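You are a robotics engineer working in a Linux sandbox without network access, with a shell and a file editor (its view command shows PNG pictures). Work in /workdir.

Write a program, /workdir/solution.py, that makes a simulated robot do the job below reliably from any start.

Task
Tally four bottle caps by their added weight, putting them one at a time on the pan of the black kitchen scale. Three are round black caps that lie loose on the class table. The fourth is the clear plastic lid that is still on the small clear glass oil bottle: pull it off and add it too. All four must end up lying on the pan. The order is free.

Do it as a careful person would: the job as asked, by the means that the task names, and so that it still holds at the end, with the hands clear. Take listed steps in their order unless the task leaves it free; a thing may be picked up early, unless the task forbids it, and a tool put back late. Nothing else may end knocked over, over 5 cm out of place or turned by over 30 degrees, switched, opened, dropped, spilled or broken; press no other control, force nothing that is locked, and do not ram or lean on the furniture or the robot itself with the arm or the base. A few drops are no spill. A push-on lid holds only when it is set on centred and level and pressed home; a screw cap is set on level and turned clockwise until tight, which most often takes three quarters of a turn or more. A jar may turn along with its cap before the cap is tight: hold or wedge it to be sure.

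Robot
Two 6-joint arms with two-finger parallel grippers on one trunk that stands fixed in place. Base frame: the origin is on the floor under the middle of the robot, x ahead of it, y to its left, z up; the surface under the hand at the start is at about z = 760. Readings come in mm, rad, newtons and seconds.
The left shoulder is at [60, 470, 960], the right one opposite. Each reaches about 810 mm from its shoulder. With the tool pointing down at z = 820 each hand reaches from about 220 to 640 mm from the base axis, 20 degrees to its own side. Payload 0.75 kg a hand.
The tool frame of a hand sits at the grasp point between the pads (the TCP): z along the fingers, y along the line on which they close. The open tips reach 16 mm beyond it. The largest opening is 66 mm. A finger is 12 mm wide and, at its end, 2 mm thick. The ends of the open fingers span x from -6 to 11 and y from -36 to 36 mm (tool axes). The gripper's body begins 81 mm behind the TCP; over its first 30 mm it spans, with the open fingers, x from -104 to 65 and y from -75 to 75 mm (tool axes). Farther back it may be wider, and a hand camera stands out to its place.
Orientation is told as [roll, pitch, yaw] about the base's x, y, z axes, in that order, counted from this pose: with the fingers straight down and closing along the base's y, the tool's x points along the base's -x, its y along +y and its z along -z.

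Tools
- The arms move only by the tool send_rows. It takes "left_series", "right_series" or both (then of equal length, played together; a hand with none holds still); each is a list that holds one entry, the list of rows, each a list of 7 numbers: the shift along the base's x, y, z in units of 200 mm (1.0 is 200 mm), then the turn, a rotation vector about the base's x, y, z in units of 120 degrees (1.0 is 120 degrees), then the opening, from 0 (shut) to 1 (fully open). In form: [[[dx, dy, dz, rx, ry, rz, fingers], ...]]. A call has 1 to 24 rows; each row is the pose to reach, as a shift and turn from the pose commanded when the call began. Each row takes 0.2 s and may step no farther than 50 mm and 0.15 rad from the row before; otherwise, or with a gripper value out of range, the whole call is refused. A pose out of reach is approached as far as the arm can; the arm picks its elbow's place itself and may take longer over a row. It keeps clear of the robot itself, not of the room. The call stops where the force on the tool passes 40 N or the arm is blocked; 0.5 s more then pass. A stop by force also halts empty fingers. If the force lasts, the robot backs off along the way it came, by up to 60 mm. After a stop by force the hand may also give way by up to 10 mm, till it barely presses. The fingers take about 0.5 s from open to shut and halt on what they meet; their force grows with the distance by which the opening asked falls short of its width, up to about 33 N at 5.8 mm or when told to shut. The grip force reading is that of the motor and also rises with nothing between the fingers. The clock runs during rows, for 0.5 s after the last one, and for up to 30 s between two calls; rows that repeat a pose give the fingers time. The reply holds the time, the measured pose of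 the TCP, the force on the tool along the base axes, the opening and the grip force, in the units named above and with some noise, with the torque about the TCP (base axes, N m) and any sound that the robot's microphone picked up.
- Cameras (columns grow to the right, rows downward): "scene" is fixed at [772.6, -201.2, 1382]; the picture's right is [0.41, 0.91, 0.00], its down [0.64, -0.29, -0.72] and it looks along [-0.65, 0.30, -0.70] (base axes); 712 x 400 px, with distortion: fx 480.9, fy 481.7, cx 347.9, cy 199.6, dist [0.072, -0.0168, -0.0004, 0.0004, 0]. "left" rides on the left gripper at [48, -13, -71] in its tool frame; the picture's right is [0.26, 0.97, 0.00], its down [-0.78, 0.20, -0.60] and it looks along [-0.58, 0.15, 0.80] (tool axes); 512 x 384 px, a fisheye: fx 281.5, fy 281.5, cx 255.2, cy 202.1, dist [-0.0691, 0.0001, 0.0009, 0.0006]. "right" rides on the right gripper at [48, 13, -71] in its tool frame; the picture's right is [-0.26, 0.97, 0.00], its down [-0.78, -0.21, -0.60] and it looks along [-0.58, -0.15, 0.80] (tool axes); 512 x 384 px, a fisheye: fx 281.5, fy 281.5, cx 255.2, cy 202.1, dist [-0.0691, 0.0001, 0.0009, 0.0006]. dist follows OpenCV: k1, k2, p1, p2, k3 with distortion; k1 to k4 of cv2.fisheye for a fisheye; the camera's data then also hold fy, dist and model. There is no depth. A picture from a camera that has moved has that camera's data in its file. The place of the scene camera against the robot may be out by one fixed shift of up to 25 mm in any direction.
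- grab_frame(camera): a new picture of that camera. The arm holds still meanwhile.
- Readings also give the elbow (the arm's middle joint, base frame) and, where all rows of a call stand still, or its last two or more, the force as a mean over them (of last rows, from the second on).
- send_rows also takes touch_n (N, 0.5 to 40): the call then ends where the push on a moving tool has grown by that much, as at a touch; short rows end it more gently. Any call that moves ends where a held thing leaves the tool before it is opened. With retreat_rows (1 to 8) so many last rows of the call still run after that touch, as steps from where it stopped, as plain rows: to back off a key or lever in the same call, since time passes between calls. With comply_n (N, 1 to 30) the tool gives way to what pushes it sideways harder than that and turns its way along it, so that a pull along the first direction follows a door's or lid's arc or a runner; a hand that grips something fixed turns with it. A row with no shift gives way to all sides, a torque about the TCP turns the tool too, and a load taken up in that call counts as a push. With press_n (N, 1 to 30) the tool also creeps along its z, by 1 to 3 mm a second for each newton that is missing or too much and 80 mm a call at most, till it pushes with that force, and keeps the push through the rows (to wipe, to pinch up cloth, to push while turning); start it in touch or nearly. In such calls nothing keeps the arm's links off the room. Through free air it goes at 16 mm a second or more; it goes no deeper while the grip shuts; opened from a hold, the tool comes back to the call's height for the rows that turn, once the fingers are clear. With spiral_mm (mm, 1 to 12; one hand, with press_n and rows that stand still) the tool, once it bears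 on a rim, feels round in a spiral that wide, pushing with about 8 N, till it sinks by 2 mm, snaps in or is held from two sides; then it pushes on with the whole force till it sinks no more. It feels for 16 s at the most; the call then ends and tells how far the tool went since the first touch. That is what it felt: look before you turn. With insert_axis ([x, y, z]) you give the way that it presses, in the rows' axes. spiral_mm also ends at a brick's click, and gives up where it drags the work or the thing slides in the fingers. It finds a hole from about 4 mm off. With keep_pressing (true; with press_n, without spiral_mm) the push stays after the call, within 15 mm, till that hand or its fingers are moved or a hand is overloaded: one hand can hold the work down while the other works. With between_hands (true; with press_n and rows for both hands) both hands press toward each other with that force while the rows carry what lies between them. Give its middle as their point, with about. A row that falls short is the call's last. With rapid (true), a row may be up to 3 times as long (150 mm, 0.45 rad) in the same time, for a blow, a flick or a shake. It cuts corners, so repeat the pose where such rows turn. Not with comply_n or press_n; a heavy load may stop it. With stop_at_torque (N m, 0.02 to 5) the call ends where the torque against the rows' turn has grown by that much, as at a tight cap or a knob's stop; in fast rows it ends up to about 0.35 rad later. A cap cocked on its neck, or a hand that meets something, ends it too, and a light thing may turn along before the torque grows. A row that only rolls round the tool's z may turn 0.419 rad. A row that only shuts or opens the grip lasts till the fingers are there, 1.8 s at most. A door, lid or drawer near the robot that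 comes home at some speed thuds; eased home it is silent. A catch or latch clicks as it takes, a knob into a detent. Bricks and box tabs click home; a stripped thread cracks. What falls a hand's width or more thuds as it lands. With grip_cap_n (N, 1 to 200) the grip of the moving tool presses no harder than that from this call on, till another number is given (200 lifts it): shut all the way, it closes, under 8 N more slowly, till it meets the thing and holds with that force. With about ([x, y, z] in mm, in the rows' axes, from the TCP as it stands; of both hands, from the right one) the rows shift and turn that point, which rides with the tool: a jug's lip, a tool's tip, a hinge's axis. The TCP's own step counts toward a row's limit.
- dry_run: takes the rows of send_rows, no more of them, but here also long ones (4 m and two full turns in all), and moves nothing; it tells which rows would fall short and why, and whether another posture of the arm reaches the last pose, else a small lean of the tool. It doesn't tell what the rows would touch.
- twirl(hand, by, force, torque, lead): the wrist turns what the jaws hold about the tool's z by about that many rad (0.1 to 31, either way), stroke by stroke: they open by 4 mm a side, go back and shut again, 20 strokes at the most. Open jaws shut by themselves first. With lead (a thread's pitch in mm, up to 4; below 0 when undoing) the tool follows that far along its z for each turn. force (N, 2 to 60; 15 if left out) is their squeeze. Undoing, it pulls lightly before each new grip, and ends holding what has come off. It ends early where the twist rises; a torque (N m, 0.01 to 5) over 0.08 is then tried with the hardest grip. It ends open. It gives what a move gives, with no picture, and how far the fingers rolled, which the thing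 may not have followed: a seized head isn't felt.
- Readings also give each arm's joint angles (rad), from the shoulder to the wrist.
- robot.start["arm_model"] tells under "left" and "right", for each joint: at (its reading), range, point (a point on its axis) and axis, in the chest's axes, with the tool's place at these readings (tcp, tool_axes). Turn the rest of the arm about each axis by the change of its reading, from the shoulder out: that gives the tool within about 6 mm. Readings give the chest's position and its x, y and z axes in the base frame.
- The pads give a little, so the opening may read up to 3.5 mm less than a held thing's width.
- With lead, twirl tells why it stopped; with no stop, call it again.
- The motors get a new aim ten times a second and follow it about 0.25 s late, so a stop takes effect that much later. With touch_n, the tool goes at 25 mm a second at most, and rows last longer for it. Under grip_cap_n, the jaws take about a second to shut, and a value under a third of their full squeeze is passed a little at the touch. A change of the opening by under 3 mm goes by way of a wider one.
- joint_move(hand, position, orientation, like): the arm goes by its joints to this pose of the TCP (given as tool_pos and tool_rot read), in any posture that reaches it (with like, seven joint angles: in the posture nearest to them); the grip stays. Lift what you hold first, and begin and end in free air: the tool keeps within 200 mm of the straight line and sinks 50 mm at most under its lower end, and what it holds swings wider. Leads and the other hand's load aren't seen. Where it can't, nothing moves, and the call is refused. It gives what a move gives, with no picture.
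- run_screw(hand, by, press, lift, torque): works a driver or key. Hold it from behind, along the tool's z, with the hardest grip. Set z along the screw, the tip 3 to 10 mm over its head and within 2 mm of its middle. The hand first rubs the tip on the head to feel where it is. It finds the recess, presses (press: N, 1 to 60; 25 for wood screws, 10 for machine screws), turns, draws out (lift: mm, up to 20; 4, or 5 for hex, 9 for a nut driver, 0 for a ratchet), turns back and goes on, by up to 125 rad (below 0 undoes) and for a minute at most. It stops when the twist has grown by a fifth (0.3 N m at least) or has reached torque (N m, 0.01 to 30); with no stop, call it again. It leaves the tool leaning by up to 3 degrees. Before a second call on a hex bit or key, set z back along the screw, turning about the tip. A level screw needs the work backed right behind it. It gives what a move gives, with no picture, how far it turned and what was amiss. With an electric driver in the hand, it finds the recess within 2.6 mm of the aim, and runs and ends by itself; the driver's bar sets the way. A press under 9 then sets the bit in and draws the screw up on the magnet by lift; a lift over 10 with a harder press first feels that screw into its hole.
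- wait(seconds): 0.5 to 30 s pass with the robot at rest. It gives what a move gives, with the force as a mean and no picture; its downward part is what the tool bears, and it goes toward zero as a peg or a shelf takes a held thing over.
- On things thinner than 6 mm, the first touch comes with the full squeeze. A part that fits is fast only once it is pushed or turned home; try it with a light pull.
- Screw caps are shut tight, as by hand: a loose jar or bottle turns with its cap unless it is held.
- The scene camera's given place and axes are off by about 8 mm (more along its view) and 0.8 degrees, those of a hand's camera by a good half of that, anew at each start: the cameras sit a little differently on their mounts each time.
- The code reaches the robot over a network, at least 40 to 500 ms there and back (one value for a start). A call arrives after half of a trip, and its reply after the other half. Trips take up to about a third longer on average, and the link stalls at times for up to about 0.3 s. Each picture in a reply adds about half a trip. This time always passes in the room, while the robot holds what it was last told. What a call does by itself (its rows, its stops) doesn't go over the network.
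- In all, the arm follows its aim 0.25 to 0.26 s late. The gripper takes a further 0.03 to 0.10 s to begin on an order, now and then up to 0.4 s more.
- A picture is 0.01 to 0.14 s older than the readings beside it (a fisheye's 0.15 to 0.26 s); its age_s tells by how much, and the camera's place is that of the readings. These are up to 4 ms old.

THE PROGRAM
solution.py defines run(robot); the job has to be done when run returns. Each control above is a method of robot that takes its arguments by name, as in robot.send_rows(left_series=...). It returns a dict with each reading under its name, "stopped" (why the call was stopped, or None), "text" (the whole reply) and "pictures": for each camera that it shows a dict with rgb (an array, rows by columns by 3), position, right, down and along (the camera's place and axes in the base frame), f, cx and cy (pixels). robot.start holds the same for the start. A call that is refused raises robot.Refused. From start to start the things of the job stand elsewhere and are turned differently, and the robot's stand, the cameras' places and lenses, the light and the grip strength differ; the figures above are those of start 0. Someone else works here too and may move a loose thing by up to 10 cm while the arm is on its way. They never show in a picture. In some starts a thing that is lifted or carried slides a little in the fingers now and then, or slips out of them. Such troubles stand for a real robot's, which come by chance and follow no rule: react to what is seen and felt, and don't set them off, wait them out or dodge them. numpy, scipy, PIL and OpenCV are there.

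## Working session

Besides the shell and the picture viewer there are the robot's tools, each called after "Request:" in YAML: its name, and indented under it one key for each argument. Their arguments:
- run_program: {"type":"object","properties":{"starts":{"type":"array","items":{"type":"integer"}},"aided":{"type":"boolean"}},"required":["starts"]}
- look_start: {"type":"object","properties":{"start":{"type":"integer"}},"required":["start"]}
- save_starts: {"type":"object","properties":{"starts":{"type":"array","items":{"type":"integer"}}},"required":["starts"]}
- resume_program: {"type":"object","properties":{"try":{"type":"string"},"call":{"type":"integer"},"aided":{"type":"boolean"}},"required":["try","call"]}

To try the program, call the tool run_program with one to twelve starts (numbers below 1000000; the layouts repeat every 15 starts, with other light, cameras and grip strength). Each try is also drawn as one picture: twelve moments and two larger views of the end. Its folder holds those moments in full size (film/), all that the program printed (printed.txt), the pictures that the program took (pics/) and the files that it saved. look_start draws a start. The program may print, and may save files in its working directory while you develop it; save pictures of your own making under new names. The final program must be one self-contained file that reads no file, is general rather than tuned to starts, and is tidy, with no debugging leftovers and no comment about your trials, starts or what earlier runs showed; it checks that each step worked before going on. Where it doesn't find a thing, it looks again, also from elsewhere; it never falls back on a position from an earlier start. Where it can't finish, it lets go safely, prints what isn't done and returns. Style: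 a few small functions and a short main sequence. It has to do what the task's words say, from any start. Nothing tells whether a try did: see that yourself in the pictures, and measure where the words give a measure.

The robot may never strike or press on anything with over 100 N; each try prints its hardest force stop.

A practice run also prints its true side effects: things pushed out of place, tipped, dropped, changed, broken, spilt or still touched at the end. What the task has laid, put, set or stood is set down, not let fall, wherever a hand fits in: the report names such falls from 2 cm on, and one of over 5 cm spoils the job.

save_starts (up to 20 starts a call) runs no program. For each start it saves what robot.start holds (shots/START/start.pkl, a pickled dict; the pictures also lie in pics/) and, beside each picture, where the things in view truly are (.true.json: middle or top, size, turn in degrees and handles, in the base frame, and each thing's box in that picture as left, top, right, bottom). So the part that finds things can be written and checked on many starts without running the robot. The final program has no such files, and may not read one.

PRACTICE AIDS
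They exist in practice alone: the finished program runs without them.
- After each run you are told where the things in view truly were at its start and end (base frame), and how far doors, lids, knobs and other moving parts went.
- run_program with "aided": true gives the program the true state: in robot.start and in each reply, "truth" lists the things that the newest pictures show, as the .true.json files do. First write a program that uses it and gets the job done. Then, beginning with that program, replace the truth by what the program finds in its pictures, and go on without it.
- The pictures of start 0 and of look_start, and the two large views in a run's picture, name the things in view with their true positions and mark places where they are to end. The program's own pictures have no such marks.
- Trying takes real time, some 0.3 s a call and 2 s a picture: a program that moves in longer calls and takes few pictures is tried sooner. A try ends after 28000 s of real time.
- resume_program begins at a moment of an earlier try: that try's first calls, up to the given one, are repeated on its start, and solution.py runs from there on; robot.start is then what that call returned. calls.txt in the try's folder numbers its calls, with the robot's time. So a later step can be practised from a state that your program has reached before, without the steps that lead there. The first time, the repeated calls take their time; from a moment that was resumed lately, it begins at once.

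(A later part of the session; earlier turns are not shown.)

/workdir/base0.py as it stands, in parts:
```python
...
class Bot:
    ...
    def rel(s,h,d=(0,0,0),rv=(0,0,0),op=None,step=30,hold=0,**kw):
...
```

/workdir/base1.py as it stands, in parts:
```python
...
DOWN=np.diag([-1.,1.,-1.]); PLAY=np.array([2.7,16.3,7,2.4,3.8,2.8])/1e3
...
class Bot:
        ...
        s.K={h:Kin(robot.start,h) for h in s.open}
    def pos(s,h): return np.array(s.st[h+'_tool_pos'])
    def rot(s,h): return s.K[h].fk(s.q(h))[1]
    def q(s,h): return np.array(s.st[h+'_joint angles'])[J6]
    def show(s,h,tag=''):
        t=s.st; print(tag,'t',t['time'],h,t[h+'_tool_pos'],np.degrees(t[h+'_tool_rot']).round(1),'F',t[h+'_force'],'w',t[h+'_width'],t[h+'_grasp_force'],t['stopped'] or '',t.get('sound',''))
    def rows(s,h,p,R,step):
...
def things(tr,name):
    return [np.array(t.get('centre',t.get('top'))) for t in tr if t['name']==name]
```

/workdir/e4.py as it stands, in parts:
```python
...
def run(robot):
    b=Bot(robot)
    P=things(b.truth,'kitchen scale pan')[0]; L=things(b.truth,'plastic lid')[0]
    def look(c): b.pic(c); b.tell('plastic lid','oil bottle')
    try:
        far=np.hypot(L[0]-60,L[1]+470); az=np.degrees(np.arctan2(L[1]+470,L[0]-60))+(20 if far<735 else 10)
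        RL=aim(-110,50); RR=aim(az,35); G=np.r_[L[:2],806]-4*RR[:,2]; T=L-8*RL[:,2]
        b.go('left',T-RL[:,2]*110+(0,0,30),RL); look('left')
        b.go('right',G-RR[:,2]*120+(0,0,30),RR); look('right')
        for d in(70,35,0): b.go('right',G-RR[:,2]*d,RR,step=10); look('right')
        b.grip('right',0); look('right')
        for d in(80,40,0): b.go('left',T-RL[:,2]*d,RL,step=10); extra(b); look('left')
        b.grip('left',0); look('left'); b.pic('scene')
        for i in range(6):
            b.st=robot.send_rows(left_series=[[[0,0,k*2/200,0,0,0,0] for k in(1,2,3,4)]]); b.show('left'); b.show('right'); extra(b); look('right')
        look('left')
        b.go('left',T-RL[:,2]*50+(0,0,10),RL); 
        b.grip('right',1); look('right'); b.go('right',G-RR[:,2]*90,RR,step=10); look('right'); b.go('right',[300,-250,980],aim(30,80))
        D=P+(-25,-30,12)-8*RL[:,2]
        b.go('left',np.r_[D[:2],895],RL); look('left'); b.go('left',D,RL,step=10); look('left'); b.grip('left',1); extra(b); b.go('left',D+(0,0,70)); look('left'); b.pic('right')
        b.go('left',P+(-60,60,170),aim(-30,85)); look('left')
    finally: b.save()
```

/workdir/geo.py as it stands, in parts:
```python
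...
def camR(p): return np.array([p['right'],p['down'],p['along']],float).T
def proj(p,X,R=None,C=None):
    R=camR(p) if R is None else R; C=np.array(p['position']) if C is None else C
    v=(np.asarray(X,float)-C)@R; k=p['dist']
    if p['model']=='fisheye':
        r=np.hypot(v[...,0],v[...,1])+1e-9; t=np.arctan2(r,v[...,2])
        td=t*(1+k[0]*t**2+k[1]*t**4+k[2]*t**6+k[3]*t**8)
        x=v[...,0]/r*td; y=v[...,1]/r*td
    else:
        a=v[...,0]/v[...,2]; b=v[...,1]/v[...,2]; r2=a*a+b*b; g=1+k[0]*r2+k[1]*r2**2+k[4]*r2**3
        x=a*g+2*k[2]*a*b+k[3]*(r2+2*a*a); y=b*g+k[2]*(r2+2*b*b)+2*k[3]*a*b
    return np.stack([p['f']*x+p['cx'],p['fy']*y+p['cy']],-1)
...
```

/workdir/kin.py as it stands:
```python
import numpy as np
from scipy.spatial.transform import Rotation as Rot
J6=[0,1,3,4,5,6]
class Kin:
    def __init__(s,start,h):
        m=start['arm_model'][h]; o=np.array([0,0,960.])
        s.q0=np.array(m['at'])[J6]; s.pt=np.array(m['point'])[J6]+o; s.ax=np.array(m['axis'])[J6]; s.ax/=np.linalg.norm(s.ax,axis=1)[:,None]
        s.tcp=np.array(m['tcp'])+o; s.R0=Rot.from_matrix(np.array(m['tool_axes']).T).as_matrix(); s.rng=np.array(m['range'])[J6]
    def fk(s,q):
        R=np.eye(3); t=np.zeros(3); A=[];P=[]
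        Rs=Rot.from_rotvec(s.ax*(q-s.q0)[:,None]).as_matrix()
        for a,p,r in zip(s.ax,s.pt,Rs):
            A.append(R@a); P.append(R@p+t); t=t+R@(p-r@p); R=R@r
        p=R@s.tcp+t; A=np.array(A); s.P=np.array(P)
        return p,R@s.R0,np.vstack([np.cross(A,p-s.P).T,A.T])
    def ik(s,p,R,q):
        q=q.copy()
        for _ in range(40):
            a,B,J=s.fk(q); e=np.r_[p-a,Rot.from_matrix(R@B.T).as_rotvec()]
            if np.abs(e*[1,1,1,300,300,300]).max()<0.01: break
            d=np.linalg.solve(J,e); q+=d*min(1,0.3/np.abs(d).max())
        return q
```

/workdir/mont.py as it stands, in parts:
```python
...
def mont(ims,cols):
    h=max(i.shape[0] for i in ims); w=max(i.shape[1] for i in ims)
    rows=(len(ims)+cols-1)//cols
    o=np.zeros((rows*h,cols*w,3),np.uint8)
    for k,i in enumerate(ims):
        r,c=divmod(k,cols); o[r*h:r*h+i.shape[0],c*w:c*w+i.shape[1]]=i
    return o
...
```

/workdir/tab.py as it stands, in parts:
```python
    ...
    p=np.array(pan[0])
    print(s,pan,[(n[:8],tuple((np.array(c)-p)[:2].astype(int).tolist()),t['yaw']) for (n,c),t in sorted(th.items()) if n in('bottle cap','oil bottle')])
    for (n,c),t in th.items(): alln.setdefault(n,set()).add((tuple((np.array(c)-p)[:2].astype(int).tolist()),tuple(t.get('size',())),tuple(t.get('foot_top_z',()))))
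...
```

View /workdir/v/a.png

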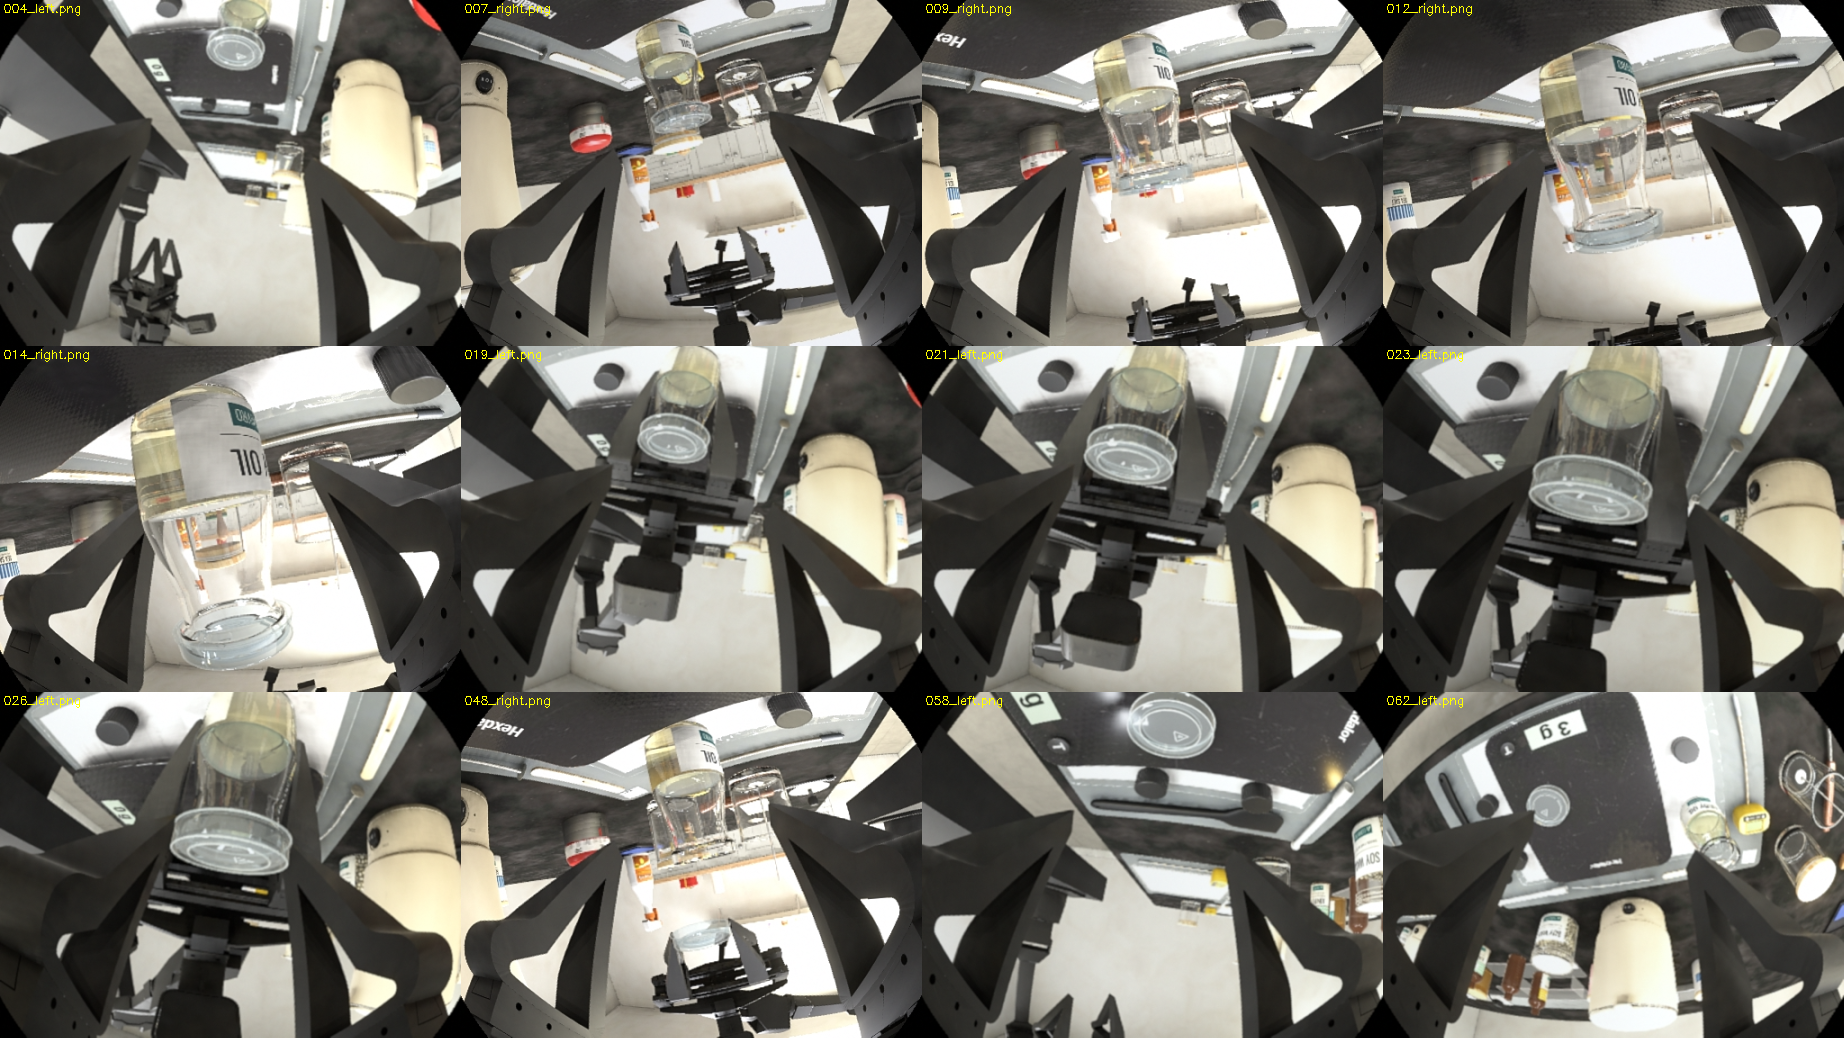

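```bash
cd /workdir
cat > a5.py <<'E'
import pickle,cv2; from geo import *; from mont import mont
st,log=pickle.load(open('runs/005_start4/log.pkl','rb'))
def rect(p,z,c,half,res,R=None,C=None):
    g=np.arange(-half,half,res); X,Y=np.meshgrid(g+c[0],g+c[1],indexing='ij')
    uv=proj(p,np.stack([X,Y,0*X+z],-1),R,C).astype('f4'); return cv2.remap(p['rgb'][...,::-1].copy(),uv[...,0],uv[...,1],cv2.INTER_CUBIC)
if __name__=='__main__':
  cv2.imwrite('v/a.png',mont([rect(r['pictures'][c],780,(430,30),190,1) for t,c,r,s in log[:16]][::2],4))
E
python3 a5.py
```

```text
(no output)
```

View /workdir/v/a.png

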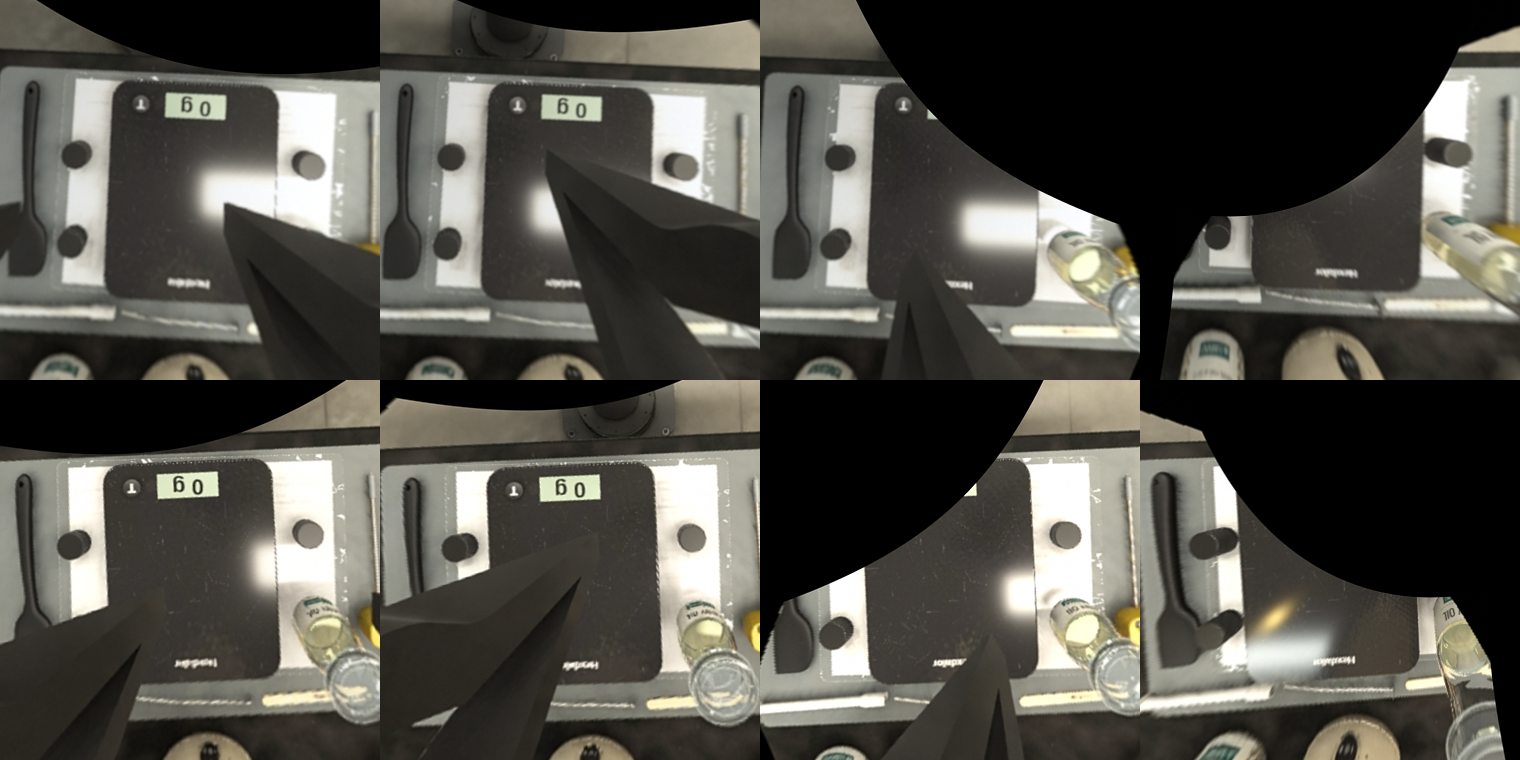

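```bash
cd /workdir; cat > a6.py <<'E'
import pickle,cv2,sys; from geo import *; from mont import mont; from kin import *
np.set_printoptions(precision=1,suppress=True,linewidth=170)
def rr(cx,hx,hy,r,z,step=5):
    P=[];N=[]
    for k,(sx,sy) in enumerate([(1,1),(-1,1),(-1,-1),(1,-1)]):
        if r>3:
          for a in np.linspace(0,np.pi/2,7)[1:-1]+k*np.pi/2:
            n=np.array([np.cos(a),np.sin(a)]); P.append(np.array([sx*(hx-r),sy*(hy-r)])+r*n); N.append(n)
    for s in(-1,1):
        for t in np.arange(-hy+r,hy-r+.1,step): P.append([s*hx,t]); N.append([s,0])
        for t in np.arange(-hx+r,hx-r+.1,step): P.append([t,s*hy]); N.append([0,s])
    P=np.array(P)+[cx,0]; N=np.array(N,float)
    return np.c_[P,np.full(len(P),z)],np.c_[N,np.zeros(len(P))]
def cap(c,C):
    a=np.linspace(0,2*np.pi,24,endpoint=False); N=np.c_[np.cos(a),np.sin(a),0*a]; P=c+14*N
    P[:,2]=np.where(((C-P)*N).sum(1)>0,762,778); return P,N
FING={'left':[[(185,100),(0,125),(0,384),(95,384),(185,150)],[(328,150),(365,148),(512,235),(512,384),(335,384)]]}
FING['right']=[[(510-x,y) for x,y in f] for f in FING['left']]
MASK={h:cv2.fillPoly(np.pad(np.ones((376,504),'u1'),4),[np.array(f) for f in FING[h]],0) for h in FING}
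def edges(g,mask,pr,X,N,w):
    uv=pr(X); t=pr(X+np.cross([0,0,1.],N))-uv; n=np.c_[t[:,1],-t[:,0]]; n/=np.linalg.norm(n,axis=1)[:,None]; n*=np.sign(((pr(X+N)-uv)*n).sum(1))[:,None]
    s=np.arange(-w-1,w+1.1,.5); S=(uv[:,None]+n[:,None]*s[:,None]).astype('f4')
    v=cv2.remap(g,S[...,0],S[...,1],cv2.INTER_CUBIC); ok=cv2.remap(mask,S[...,0],S[...,1],0).all(1)
    d=v[:,2:]-v[:,:-2]; k=d[:,1:-1].argmax(1)+1; i=np.arange(len(k)); a,b,c=d[i,k-1],d[i,k],d[i,k+1]
    off=s[1:-1][k]+.5*np.clip((c-a)/(2*(2*b-a-c)+1e-6),-1,1)
    return uv+n*off[:,None],n,ok&(b>5)&(b>=a)&(b>=c)
out=[]
for run in sys.argv[1:]:
  st,log=pickle.load(open(f'runs/{run}/log.pkl','rb')); T=st['truth']; K={h:Kin(st,h) for h in FING}
  sc=np.array([t['top'] for t in T if t['name']=='kitchen scale pan'][0])-[18,0,780]; caps=[np.array(t['centre']) for t in T if t['name']=='bottle cap']
  last={h:np.zeros(6) for h in FING}; ims=[]
  for t,h,r,s in log:
    if h=='scene':continue
    p=r['pictures'][h]; g=cv2.GaussianBlur(p['rgb'].astype('f4').mean(2),(0,0),.8); R0=camR(p); C0=p['position']; tcp=np.array(s[h+'_tool_pos']); q=np.array(s[h+'_joint angles'])[J6]; Rt=K[h].fk(q)[1]
    def pr(x):
        E=Rot.from_rotvec(Rt@x[:3],degrees=True).as_matrix(); return lambda X:proj(p,X,E@R0,tcp+E@(C0-tcp)+x[3:])
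    A,AN=rr(0,110,85,22,779); B,BN=rr(-86,13,31,2,780,3); parts=[(A+sc,AN),(B+sc,-BN)]+[cap(c,C0) for c in caps]
    X=np.vstack([a for a,b in parts]); N=np.vstack([b for a,b in parts]); x=last[h].copy(); keep=np.ones(len(X),bool); keep[:len(A)]=((C0-A-sc)*AN).sum(1)<10
    for w in(22,16,10,6,4,3,3):
        tg,n,ok=edges(g,MASK[h],pr(x),X,N,w); ok&=keep
        f=least_squares(lambda x:np.r_[((pr(x)(X[ok])-tg[ok])*n[ok]).sum(1),x/[10,10,10,20,20,20]],x,loss='cauchy',f_scale=w/6); x=f.x
    last[h]=x; sd=np.sqrt(np.diag(np.linalg.inv(f.jac.T@f.jac)))
    print(run,h[0],tcp.round(),np.degrees(s[h+'_tool_rot']).round(),'rot tool',x[:3],'base',Rt@x[:3],'t base',x[3:],'tool',Rt.T@x[3:],ok.sum(),'%.2f'%np.median(abs(f.fun)),'%.1f'%sd[3:].max())
    out.append((run,h,q,tcp,Rt,x,sd))
    im=p['rgb'][...,::-1].copy()
    for u in pr(x)(X[ok]): im[int(round(u[1]))%384,int(round(u[0]))%512]=(0,0,255)
    ims.append(im)
pickle.dump(out,open('cal.pkl','wb')); cv2.imwrite('v/a.png',mont([cv2.resize(i[:280],None,fx=1.8,fy=1.8,interpolation=0) for i in (ims[0],ims[5],ims[10],ims[14])],2))
E
python3 a6.py 005_start4 005_start6 | cut -c9-
```

```text
t4 r [377. -10. 979.] [0. 0. 0.] rot tool [ 0.5  1.5 -2.5] base [-0.5  1.5  2.5] t base [ 5.4 -2.2  3.6] tool [-5.4 -2.2 -3.6] 241 0.23 1.4
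t4 r [377. -12. 896.] [-1.  1. -0.] rot tool [ 0.6  1.4 -2.1] base [-0.5  1.5  2. ] t base [ 4.6 -1.9  2.7] tool [-4.6 -1.9 -2.7] 208 0.25 0.7
t4 r [381. -59. 952.] [ 0. 15. -0.] rot tool [ 0.3  1.6 -2.7] base [0.4 1.6 2.7] t base [ 5.6 -2.3  3.8] tool [-4.5 -2.2 -5.2] 211 0.29 1.5
t4 r [396.  -3. 950.] [ 1.  0. 40.] rot tool [-1.   1.  -2.7] base [0.2 1.3 2.7] t base [ 3.3 -2.2  3.1] tool [-1.1 -3.8 -3.2] 205 0.28 1.2
t4 r [410. -30. 945.] [ -2.  -1. -30.] rot tool [ 1.1  0.4 -2.5] base [-0.8  1.   2.5] t base [ 2.2 -2.9  2.1] tool [-3.4 -1.5 -2. ] 115 0.25 3.6
t4 r [407. -11. 908.] [  2. -23.  40.] rot tool [-0.3  0.9 -1.7] base [-0.9  0.4  1.7] t base [ 3.7 -2.1  1.9] tool [-2.1 -4.  -1.3] 133 0.35 1.3
t4 r [408.  -9. 912.] [  1. -50.  50.] rot tool [-1.4  3.1 -0.1] base [-1.9  2.6  1.2] t base [14.9 -3.1  3.3] tool [ -7.2 -13.5   3.2] 83 0.90 2.9
t4 r [389. -28. 957.] [-1. -1.  0.] rot tool [ 0.4  1.6 -2.4] base [-0.5  1.7  2.3] t base [ 5.7 -2.2  3.1] tool [-5.8 -2.3 -2.9] 190 0.20 1.2
t4 l [378.  71. 973.] [1. 0. 0.] rot tool [-0.1  0.7  2.6] base [ 0.1  0.8 -2.6] t base [ 4.1  0.7 -0.6] tool [-4.1  0.7  0.6] 218 0.26 1.5
t4 l [377.  70. 909.] [ 0.  0. -0.] rot tool [0.9 5.1 2.7] base [-0.9  5.1 -2.7] t base [13.6  3.1 -3.1] tool [-13.6   3.1   3. ] 183 0.63 1.1
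t4 l [379. 120. 948.] [ 0. 15.  0.] rot tool [1.7 8.  3. ] base [-2.5  7.9 -2.4] t base [ 23.5   5.9 -10.1] tool [-25.4   5.7   3.5] 176 0.34 2.2
t4 l [407.  49. 952.] [ -1.   0. -40.] rot tool [0.2 0.8 2.5] base [ 0.3  0.7 -2.5] t base [ 1.4 -0.1 -0.9] tool [-1.1  0.8  0.9] 200 0.28 1.4
t4 l [409.  90. 946.] [ 2. -1. 30.] rot tool [-0.2  0.4  2.6] base [-0.   0.5 -2.6] t base [ 3.9  1.7 -1. ] tool [-4.2 -0.5  1. ] 120 0.26 2.0
t4 l [406.  71. 911.] [ -2. -23. -40.] rot tool [ 4.  -0.8  0.9] base [-3.1  1.5 -2.3] t base [  5.7   8.  -12.9] tool [ 5.8 10.2 11.2] 114 0.41 1.3
t4 l [408.  69. 913.] [  0. -50. -50.] rot tool [-19.9  -3.8   2.8] base [  6.7 -13.9  13.4] t base [-36.7 -63.7 -38. ] tool [ 12.6 -69.3  43.5] 84 0.31 2.1
t4 l [408.  68. 913.] [ -0. -50. -49.] rot tool [-17.6  -4.7   2.1] base [  4.8 -12.9  12.2] t base [-36.  -55.  -34.4] tool [ 14.6 -63.   36.5] 94 0.40 2.7
t4 l [408.  69. 912.] [ -1. -50. -49.] rot tool [-19.5  -4.1   2.8] base [  6.6 -13.8  13.1] t base [-36.3 -63.4 -37.6] tool [ 13.3 -68.5  43.4] 81 0.36 2.6
t4 l [409.  70. 913.] [ -1. -50. -49.] rot tool [-19.4  -4.    2.8] base [  6.7 -13.6  13.1] t base [-36.8 -63.5 -36.9] tool [ 13.2 -68.9  42.7] 81 0.31 2.4
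t4 l [491. 156. 871.] [ 1. -1.  0.] rot tool [24.1 46.  -0.8] base [-24.3  45.9   0.9] t base [ -27.3  -16.2 -111.8] tool [ 29.  -17.2 111.2] 5 0.08 11.6
t4 l [491. 155. 870.] [ 1. -1.  0.] rot tool [ 45.6  21.8 -16.6] base [-45.9  21.6  16.1] t base [ -40.3    0.9 -107. ] tool [ 42.    0.2 106.3] 8 0.87 9.6
t6 r [328. -61. 975.] [-0.  0.  0.] rot tool [ 1.1 -1.8  0.8] base [-1.1 -1.8 -0.7] t base [1.1 0.9 7.7] tool [-1.1  0.9 -7.7] 221 0.25 1.5
t6 r [327. -61. 910.] [-0.  0.  0.] rot tool [ 1.2 -1.9  0.5] base [-1.2 -1.9 -0.5] t base [0.4 1.6 6.9] tool [-0.4  1.6 -6.9] 214 0.35 1.0
t6 r [ 329. -109.  948.] [-0. 15. -0.] rot tool [ 1.7 -1.5  0.7] base [-1.8 -1.5 -0.3] t base [ 2.4 -0.   6.2] tool [-0.7 -0.  -6.6] 219 0.36 1.4
t6 r [357. -40. 950.] [ 1.  1. 40.] rot tool [ 1.5 -0.7  0.7] base [-0.7 -1.5 -0.7] t base [1.8 0.3 7.4] tool [-1.5 -0.8 -7.5] 194 0.23 1.4
t6 r [359. -78. 948.] [ -1.  -1. -30.] rot tool [ 0.3 -2.8  0.6] base [-1.7 -2.2 -0.5] t base [-0.9  2.   6.6] tool [ 1.6  1.2 -6.7] 122 0.20 3.5
t6 r [356. -62. 912.] [  1. -23.  40.] rot tool [ 0.8 -1.  -0.6] base [-0.1 -1.4  0.2] t base [-2.   0.9  6.8] tool [-1.8  2.1 -6.6] 142 0.26 1.0
t6 r [359. -60. 910.] [  1. -47.  49.] rot tool [ 0.7 -0.6 -0.8] base [-0.2 -1.1  0. ] t base [-9.   4.9  5.6] tool [-2.6 10.  -5.4] 111 0.23 3.0
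t6 r [338. -81. 956.] [-1. -2. -0.] rot tool [ 1.1 -1.8  0.5] base [-1.1 -1.8 -0.5] t base [1.1 1.1 7.1] tool [-1.3  1.  -7.1] 181 0.20 1.5
t6 l [329.  21. 970.] [1. 0. 0.] rot tool [ 3.2  1.1 -0.7] base [-3.2  1.1  0.7] t base [-5.5 -4.   2.6] tool [ 5.5 -3.9 -2.7] 218 0.21 1.5
t6 l [327.  21. 911.] [0. 0. 0.] rot tool [ 3.4  0.8 -1.2] base [-3.4  0.8  1.2] t base [-5.5 -4.6  2.7] tool [ 5.5 -4.6 -2.7] 200 0.29 1.1
t6 l [328.  68. 948.] [-0. 15.  0.] rot tool [ 5.7  7.4 -0.3] base [-5.5  7.3  1.8] t base [15.3  3.1 -4.7] tool [-16.    3.    0.5] 175 0.31 1.7
t6 l [358.   1. 952.] [ -1.   1. -40.] rot tool [ 3.4 -1.3 -0.5] base [-3.4  1.2  0.6] t base [-5.2 -1.7  2.4] tool [ 2.9 -4.7 -2.3] 201 0.33 1.5
t6 l [358.  39. 945.] [ 1. -2. 30.] rot tool [ 2.7  2.7 -0.8] base [-3.7  0.9  0.7] t base [-4.1 -3.7  3.1] tool [ 5.3 -1.1 -3.3] 147 0.31 1.8
t6 l [357.  22. 912.] [ -1. -23. -40.] rot tool [ 2.4 -1.3 -2.2] base [-3.1  1.   1.1] t base [-4.5 -2.   3.4] tool [ 0.6 -4.5 -3.9] 132 0.23 1.1
t6 l [360.  18. 914.] [  0. -51. -50.] rot tool [ 0.1 -2.3 -4.2] base [-3.9  1.1  2.6] t base [-17.1   1.4  -5.6] tool [ 11.9 -12.2  -5.9] 107 0.44 4.4
t6 l [336.  41. 948.] [ 1. -0.  0.] rot tool [ 3.3  1.  -1. ] base [-3.4  1.   1. ] t base [-5.  -3.9  2.3] tool [ 5.  -3.8 -2.4] 199 0.25 1.2
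t6 l [440. 105. 930.] [-0.  0.  0.] rot tool [ 3.7  0.4 -0.8] base [-3.7  0.4  0.8] t base [-2.4 -3.   0.6] tool [ 2.4 -3.  -0.6] 57 0.17 3.1
t6 l [440. 106. 881.] [-0. -0. -0.] rot tool [ 0.6  0.4 -1. ] base [-0.6  0.4  1. ] t base [-5.2  1.7 20.8] tool [  5.1   1.6 -20.8] 38 0.11 21.3
t6 l [439. 104. 862.] [0. 0. 0.] rot tool [ 0.3 -0.3 -2.4] base [-0.3 -0.3  2.4] t base [-10.7  -6.9  12.3] tool [ 10.7  -6.9 -12.3] 36 0.20 4.0
t6 l [440. 104. 862.] [-0.  0.  0.] rot tool [-0.  0. -0.] base [0. 0. 0.] t base [-0.  0. -0.] tool [ 0. -0.  0.] 0 0.00 20.0
```

View /workdir/v/a.png

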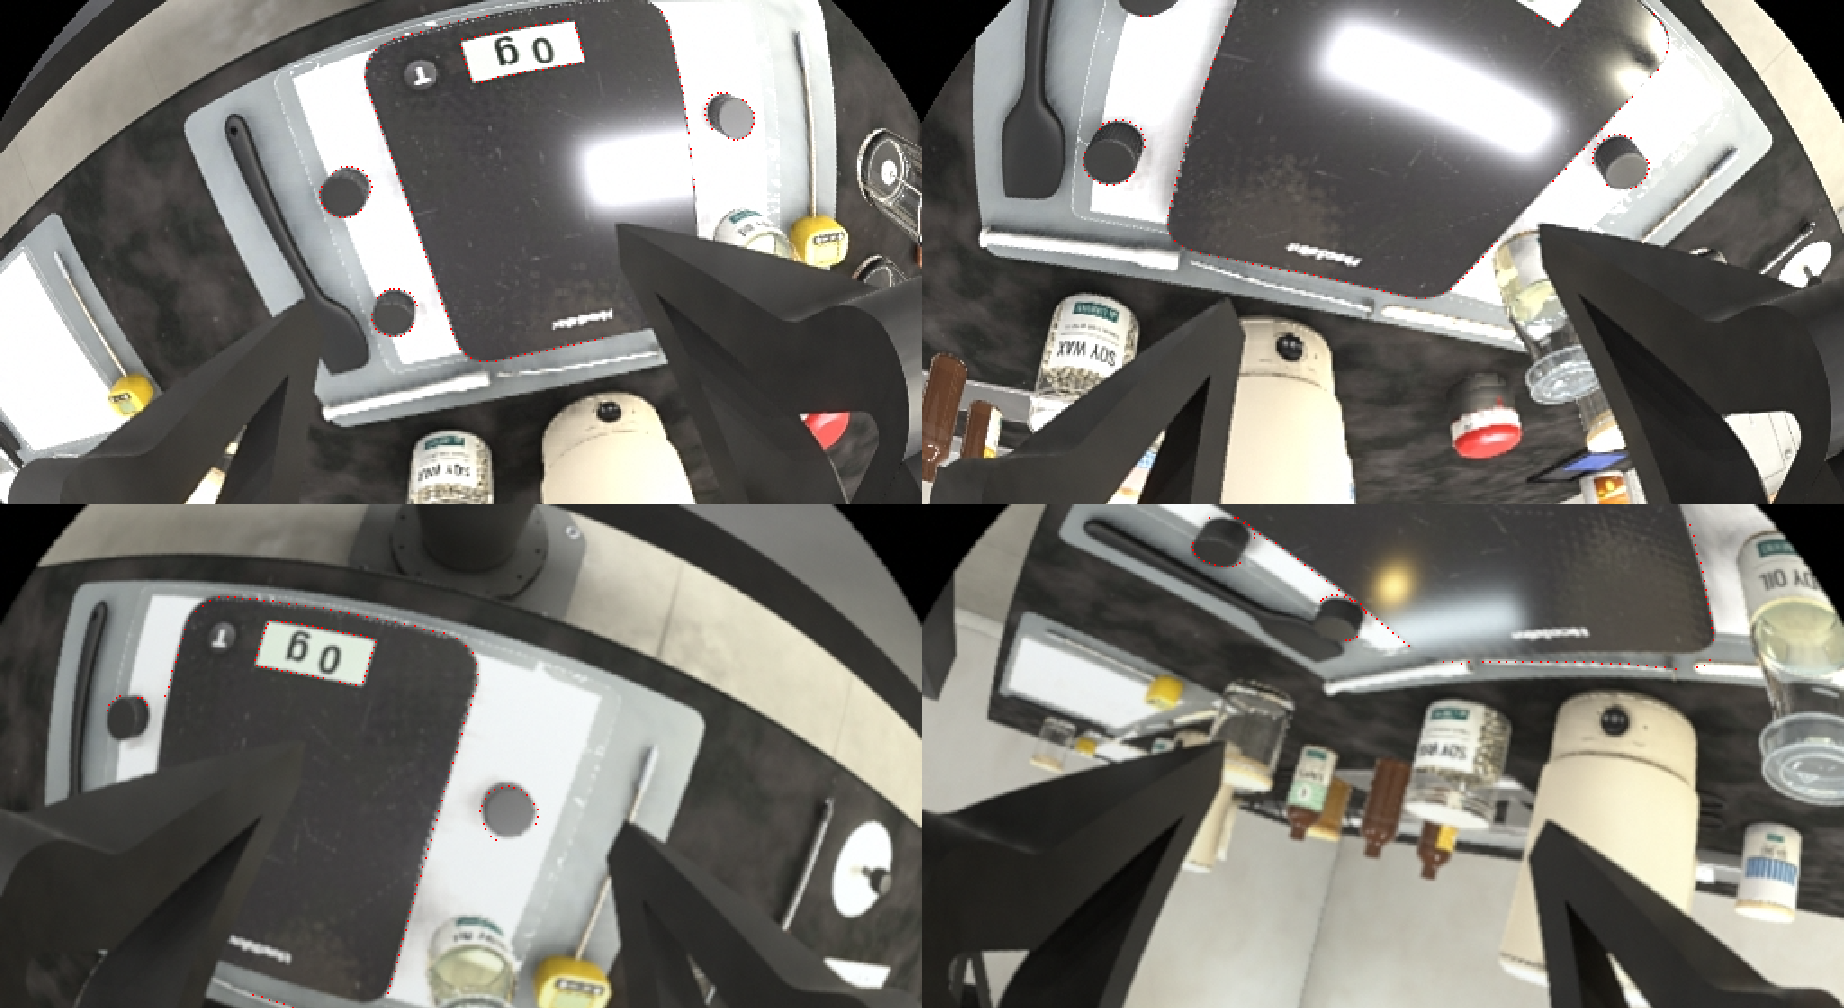

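```bash
cd /workdir
cat > e5.py <<'E'
def aim(az,pitch): return Rot.from_euler('yz',[pitch-90,az],degrees=True).as_matrix()@DOWN
def run(robot):
    rng=np.random.default_rng(2); st=robot.start; log=[]; pics=[]; P=things(st['truth'],'kitchen scale pan')[0]
    cmd={h:[np.array(st[h+'_tool_pos']),DOWN.copy()] for h in('left','right')}
    def go(h,p,R):
        p=np.array(p,float); d=p-cmd[h][0]; rv=Rot.from_matrix(R@cmd[h][1].T).as_rotvec(); n=int(max(np.linalg.norm(d)/25,np.linalg.norm(rv)/.1,2))+1
        r=robot.send_rows(**{h+'_series':[[[*map(float,d*min(j,n)/n/200),*map(float,rv*min(j,n)/n/np.radians(120)),1.] for j in range(1,n+2)]]})
        cmd[h]=[p,R]; log.append((h,cmd[h],r))
        if r['stopped'] or 'reach' in r['text']: print(len(log),r['stopped'],[l for l in r['text'].split('\n') if 'reach' in l])
        return r
    go('left',[280,300,1020],aim(-30,90))
    for h,sg in(('right',-1),('left',1)):
        for p,az,pi in [((-60,70,190),0,90),((-20,90,170),-50,100),((-70,60,140),-20,75),((-48,120,60),-40,70),((-70,120,160),-30,85),((-20,90,150),-75,65),((-50,60,130),-75,45),((-25,25,60),-75,50),((-30,30,150),-60,70),((-25,25,40),-50,70),((-60,70,170),10,100),((-130,290,230),-30,90)]:
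            p=P+np.array(p)*[1,sg,1]; r=go(h,p,aim(az*sg,pi)); pics.append(('',h,robot.grab_frame(camera=h),r))
            for k in range(2): go(h,p+np.array([-1,sg,0])*rng.uniform(0,25)+[0,0,rng.uniform(0,45)],aim(az*sg+rng.normal()*3,pi))
    pickle.dump((st,log),open('mv.pkl','wb')); pickle.dump((st,pics),open('log.pkl','wb'))
E
cat kin.py base1.py e5.py > solution.py
```

```text
(no output)
```

Request:
run_program:
  starts: [0,5,11]
  aided: true

```text
start 0: the program ran to its end; ended at 134 s after 97 calls; force stops 0; side effects: none; picture: runs/007_start0/film.png
truly, at the start (base frame, mm): bottle cap middle [350.0, 100.0, 770.0], turned -90.0 degrees; kitchen scale pan top [398.0, -20.0, 780.0], turned -90.0 degrees; bottle cap middle [350.0, -140.0, 770.0], turned -90.0 degrees; bottle cap middle [440.0, -140.0, 770.0], turned -90.0 degrees; oil bottle middle [440.0, 105.0, 807.0], turned -90.0 degrees; plastic lid middle [440.0, 105.0, 851.0], turned -90.0 degrees; kitchen scale tare button middle [294.0, -75.0, 781.0], slid to -0.0 (shut 0.0, open 2.0); candle wick middle [395.0, 258.0, 833.0], turned -90.0 degrees; probe cap middle [303.0, 171.0, 765.0], turned -89.0 degrees; kitchen scale middle [380.0, -20.0, 771.0], turned -90.0 degrees; wicked jar middle [395.0, 258.0, 800.0], turned -90.0 degrees; spatula middle [378.0, -187.0, 765.0], turned -1.0 degrees; thermometer middle [377.0, 172.0, 774.0], turned -89.0 degrees; laminated menu middle [382.0, -10.0, 761.0], turned -91.0 degrees; work mat middle [400.0, -15.0, 760.0], turned -90.0 degrees; wooden lid middle [510.0, 260.0, 839.0], turned -90.0 degrees
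truly, at the end (base frame, mm): bottle cap middle [350.0, 100.0, 770.0], turned -90.0 degrees; kitchen scale pan top [398.0, -20.0, 780.0], turned -90.0 degrees; bottle cap middle [350.0, -140.0, 770.0], turned -90.0 degrees; bottle cap middle [440.0, -140.0, 770.0], turned -90.0 degrees; oil bottle middle [440.0, 105.0, 807.0], turned -90.0 degrees; candle wick middle [395.0, 258.0, 833.0], turned -90.0 degrees; wicked jar middle [395.0, 258.0, 800.0], turned -90.0 degrees; candle snuffer middle [305.0, 400.0, 776.0], turned -90.0 degrees; probe cap middle [303.0, 171.0, 765.0], turned -89.0 degrees; probe cap middle [305.0, -408.0, 765.0], turned -92.0 degrees; arc lighter middle [379.0, 324.0, 767.0], turned -87.0 degrees; plastic lid middle [440.0, 105.0, 851.0], turned -90.0 degrees; wooden lid middle [510.0, 260.0, 839.0], turned -90.0 degrees; wooden lid middle [518.0, -333.0, 839.0], turned -90.0 degrees; spatula middle [378.0, -187.0, 765.0], turned -1.0 degrees; thermometer middle [377.0, 172.0, 774.0], turned -89.0 degrees
truly, parts that move: kitchen scale tare button slides from 0 (shut) to 2 (open) mm: -0 at the start, -0 to -0 on the way, -0 at the end; melter heat switch turns from 0 (shut) to 14 (open) degrees: -0 at the start, -0 to -0 on the way, -0 at the end; power button slides from 0 (shut) to 1 (open) mm: -0 at the start, -0 to -0 on the way, -0 at the end; unit button slides from 0 (shut) to 1 (open) mm: -0 at the start, -0 to -0 on the way, -0 at the end

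start 5: the program ran to its end; ended at 125 s after 97 calls; force stops 0; side effects: none; picture: runs/007_start5/film.png
truly, at the start (base frame, mm): bottle cap middle [350.0, 100.0, 770.0], turned -90.0 degrees; kitchen scale pan top [398.0, -20.0, 780.0], turned -90.0 degrees; bottle cap middle [350.0, -140.0, 770.0], turned -90.0 degrees; bottle cap middle [440.0, -140.0, 770.0], turned -90.0 degrees; oil bottle middle [440.0, 105.0, 807.0], turned -90.0 degrees; kitchen scale tare button middle [294.0, -75.0, 781.0], slid to -0.0 (shut 0.0, open 2.0); spatula middle [378.0, -187.0, 765.0], turned -1.0 degrees; kitchen scale middle [380.0, -20.0, 771.0], turned -90.0 degrees; laminated menu middle [382.0, -10.0, 761.0], turned -91.0 degrees; plastic lid middle [440.0, 105.0, 851.0], turned -90.0 degrees; work mat middle [400.0, -15.0, 760.0], turned -90.0 degrees; melter lid middle [600.0, -14.0, 938.0], turned 174.0 degrees; wick tube middle [514.0, -161.0, 767.0], turned 2.0 degrees; screw lid middle [597.0, -145.0, 840.0], turned -95.0 degrees; candle wick middle [395.0, 258.0, 833.0], turned -90.0 degrees; wooden lid middle [518.0, -333.0, 839.0], turned -90.0 degrees
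truly, at the end (base frame, mm): bottle cap middle [350.0, 100.0, 770.0], turned -90.0 degrees; kitchen scale pan top [398.0, -20.0, 780.0], turned -90.0 degrees; bottle cap middle [350.0, -140.0, 770.0], turned -90.0 degrees; bottle cap middle [440.0, -140.0, 770.0], turned -90.0 degrees; oil bottle middle [440.0, 105.0, 807.0], turned -90.0 degrees; candle wick middle [395.0, 258.0, 833.0], turned -90.0 degrees; wicked jar middle [395.0, 258.0, 800.0], turned -90.0 degrees; candle snuffer middle [305.0, 400.0, 776.0], turned -90.0 degrees; probe cap middle [303.0, 171.0, 765.0], turned -89.0 degrees; probe cap middle [305.0, -408.0, 765.0], turned -92.0 degrees; arc lighter middle [379.0, 324.0, 767.0], turned -87.0 degrees; plastic lid middle [440.0, 105.0, 851.0], turned -90.0 degrees; wooden lid middle [510.0, 260.0, 839.0], turned -90.0 degrees; wooden lid middle [518.0, -333.0, 839.0], turned -90.0 degrees; spatula middle [378.0, -187.0, 765.0], turned -1.0 degrees; thermometer middle [377.0, 172.0, 774.0], turned -89.0 degrees
truly, parts that move: kitchen scale tare button slides from 0 (shut) to 2 (open) mm: -0 at the start, -0 to -0 on the way, -0 at the end; melter heat switch turns from 0 (shut) to 14 (open) degrees: -0 at the start, -0 to -0 on the way, -0 at the end; power button slides from 0 (shut) to 1 (open) mm: -0 at the start, -0 to -0 on the way, -0 at the end; unit button slides from 0 (shut) to 1 (open) mm: -0 at the start, -0 to -0 on the way, -0 at the end

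start 11: the program ran to its end; ended at 139 s after 97 calls; force stops 0; side effects: none; picture: runs/007_start11/film.png
truly, at the start (base frame, mm): bottle cap middle [350.0, 100.0, 770.0], turned -90.0 degrees; kitchen scale pan top [398.0, -20.0, 780.0], turned -90.0 degrees; bottle cap middle [350.0, -140.0, 770.0], turned -90.0 degrees; bottle cap middle [440.0, -140.0, 770.0], turned -90.0 degrees; oil bottle middle [440.0, 105.0, 807.0], turned -90.0 degrees; plastic lid middle [440.0, 105.0, 851.0], turned -90.0 degrees; spatula middle [378.0, -187.0, 765.0], turned -1.0 degrees; candle wick middle [395.0, 258.0, 833.0], turned -90.0 degrees; kitchen scale tare button middle [294.0, -75.0, 781.0], slid to -0.0 (shut 0.0, open 2.0); wooden lid middle [518.0, -333.0, 839.0], turned -90.0 degrees; screw lid middle [597.0, -146.0, 840.0], turned -95.0 degrees; wick tube middle [514.0, -161.0, 767.0], turned 2.0 degrees; probe cap middle [303.0, 170.0, 765.0], turned -89.0 degrees; kitchen scale middle [380.0, -20.0, 771.0], turned -90.0 degrees; wicked jar middle [395.0, 258.0, 800.0], turned -90.0 degrees; melter lid middle [600.0, -14.0, 938.0], turned 174.0 degrees
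truly, at the end (base frame, mm): bottle cap middle [350.0, 100.0, 770.0], turned -90.0 degrees; kitchen scale pan top [398.0, -20.0, 780.0], turned -90.0 degrees; bottle cap middle [350.0, -140.0, 770.0], turned -90.0 degrees; bottle cap middle [440.0, -140.0, 770.0], turned -90.0 degrees; oil bottle middle [440.0, 105.0, 807.0], turned -90.0 degrees; candle wick middle [395.0, 258.0, 833.0], turned -90.0 degrees; candle snuffer middle [305.0, 400.0, 776.0], turned -90.0 degrees; wicked jar middle [395.0, 258.0, 800.0], turned -90.0 degrees; lighter button middle [395.0, 325.0, 775.0], slid to -0.0 (shut 0.0, open 1.0); probe cap middle [303.0, 170.0, 765.0], turned -89.0 degrees; probe cap middle [305.0, -408.0, 765.0], turned -92.0 degrees; wick sticker middle [395.0, 258.0, 771.0], turned -90.0 degrees; arc lighter middle [379.0, 324.0, 767.0], turned -87.0 degrees; plastic lid middle [440.0, 105.0, 851.0], turned -90.0 degrees; wooden lid middle [510.0, 260.0, 839.0], turned -90.0 degrees; wooden lid middle [518.0, -333.0, 839.0], turned -90.0 degrees
truly, parts that move: kitchen scale tare button slides from 0 (shut) to 2 (open) mm: -0 at the start, -0 to -0 on the way, -0 at the end; lighter button slides from 0 (shut) to 1 (open) mm: -0 at the start, -0 to -0 on the way, -0 at the end; melter heat switch turns from 0 (shut) to 14 (open) degrees: -0 at the start, -0 to -0 on the way, -0 at the end; power button slides from 0 (shut) to 1 (open) mm: -0 at the start, -0 to -0 on the way, -0 at the end; unit button slides from 0 (shut) to 1 (open) mm: -0 at the start, -0 to -0 on the way, -0 at the end
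```

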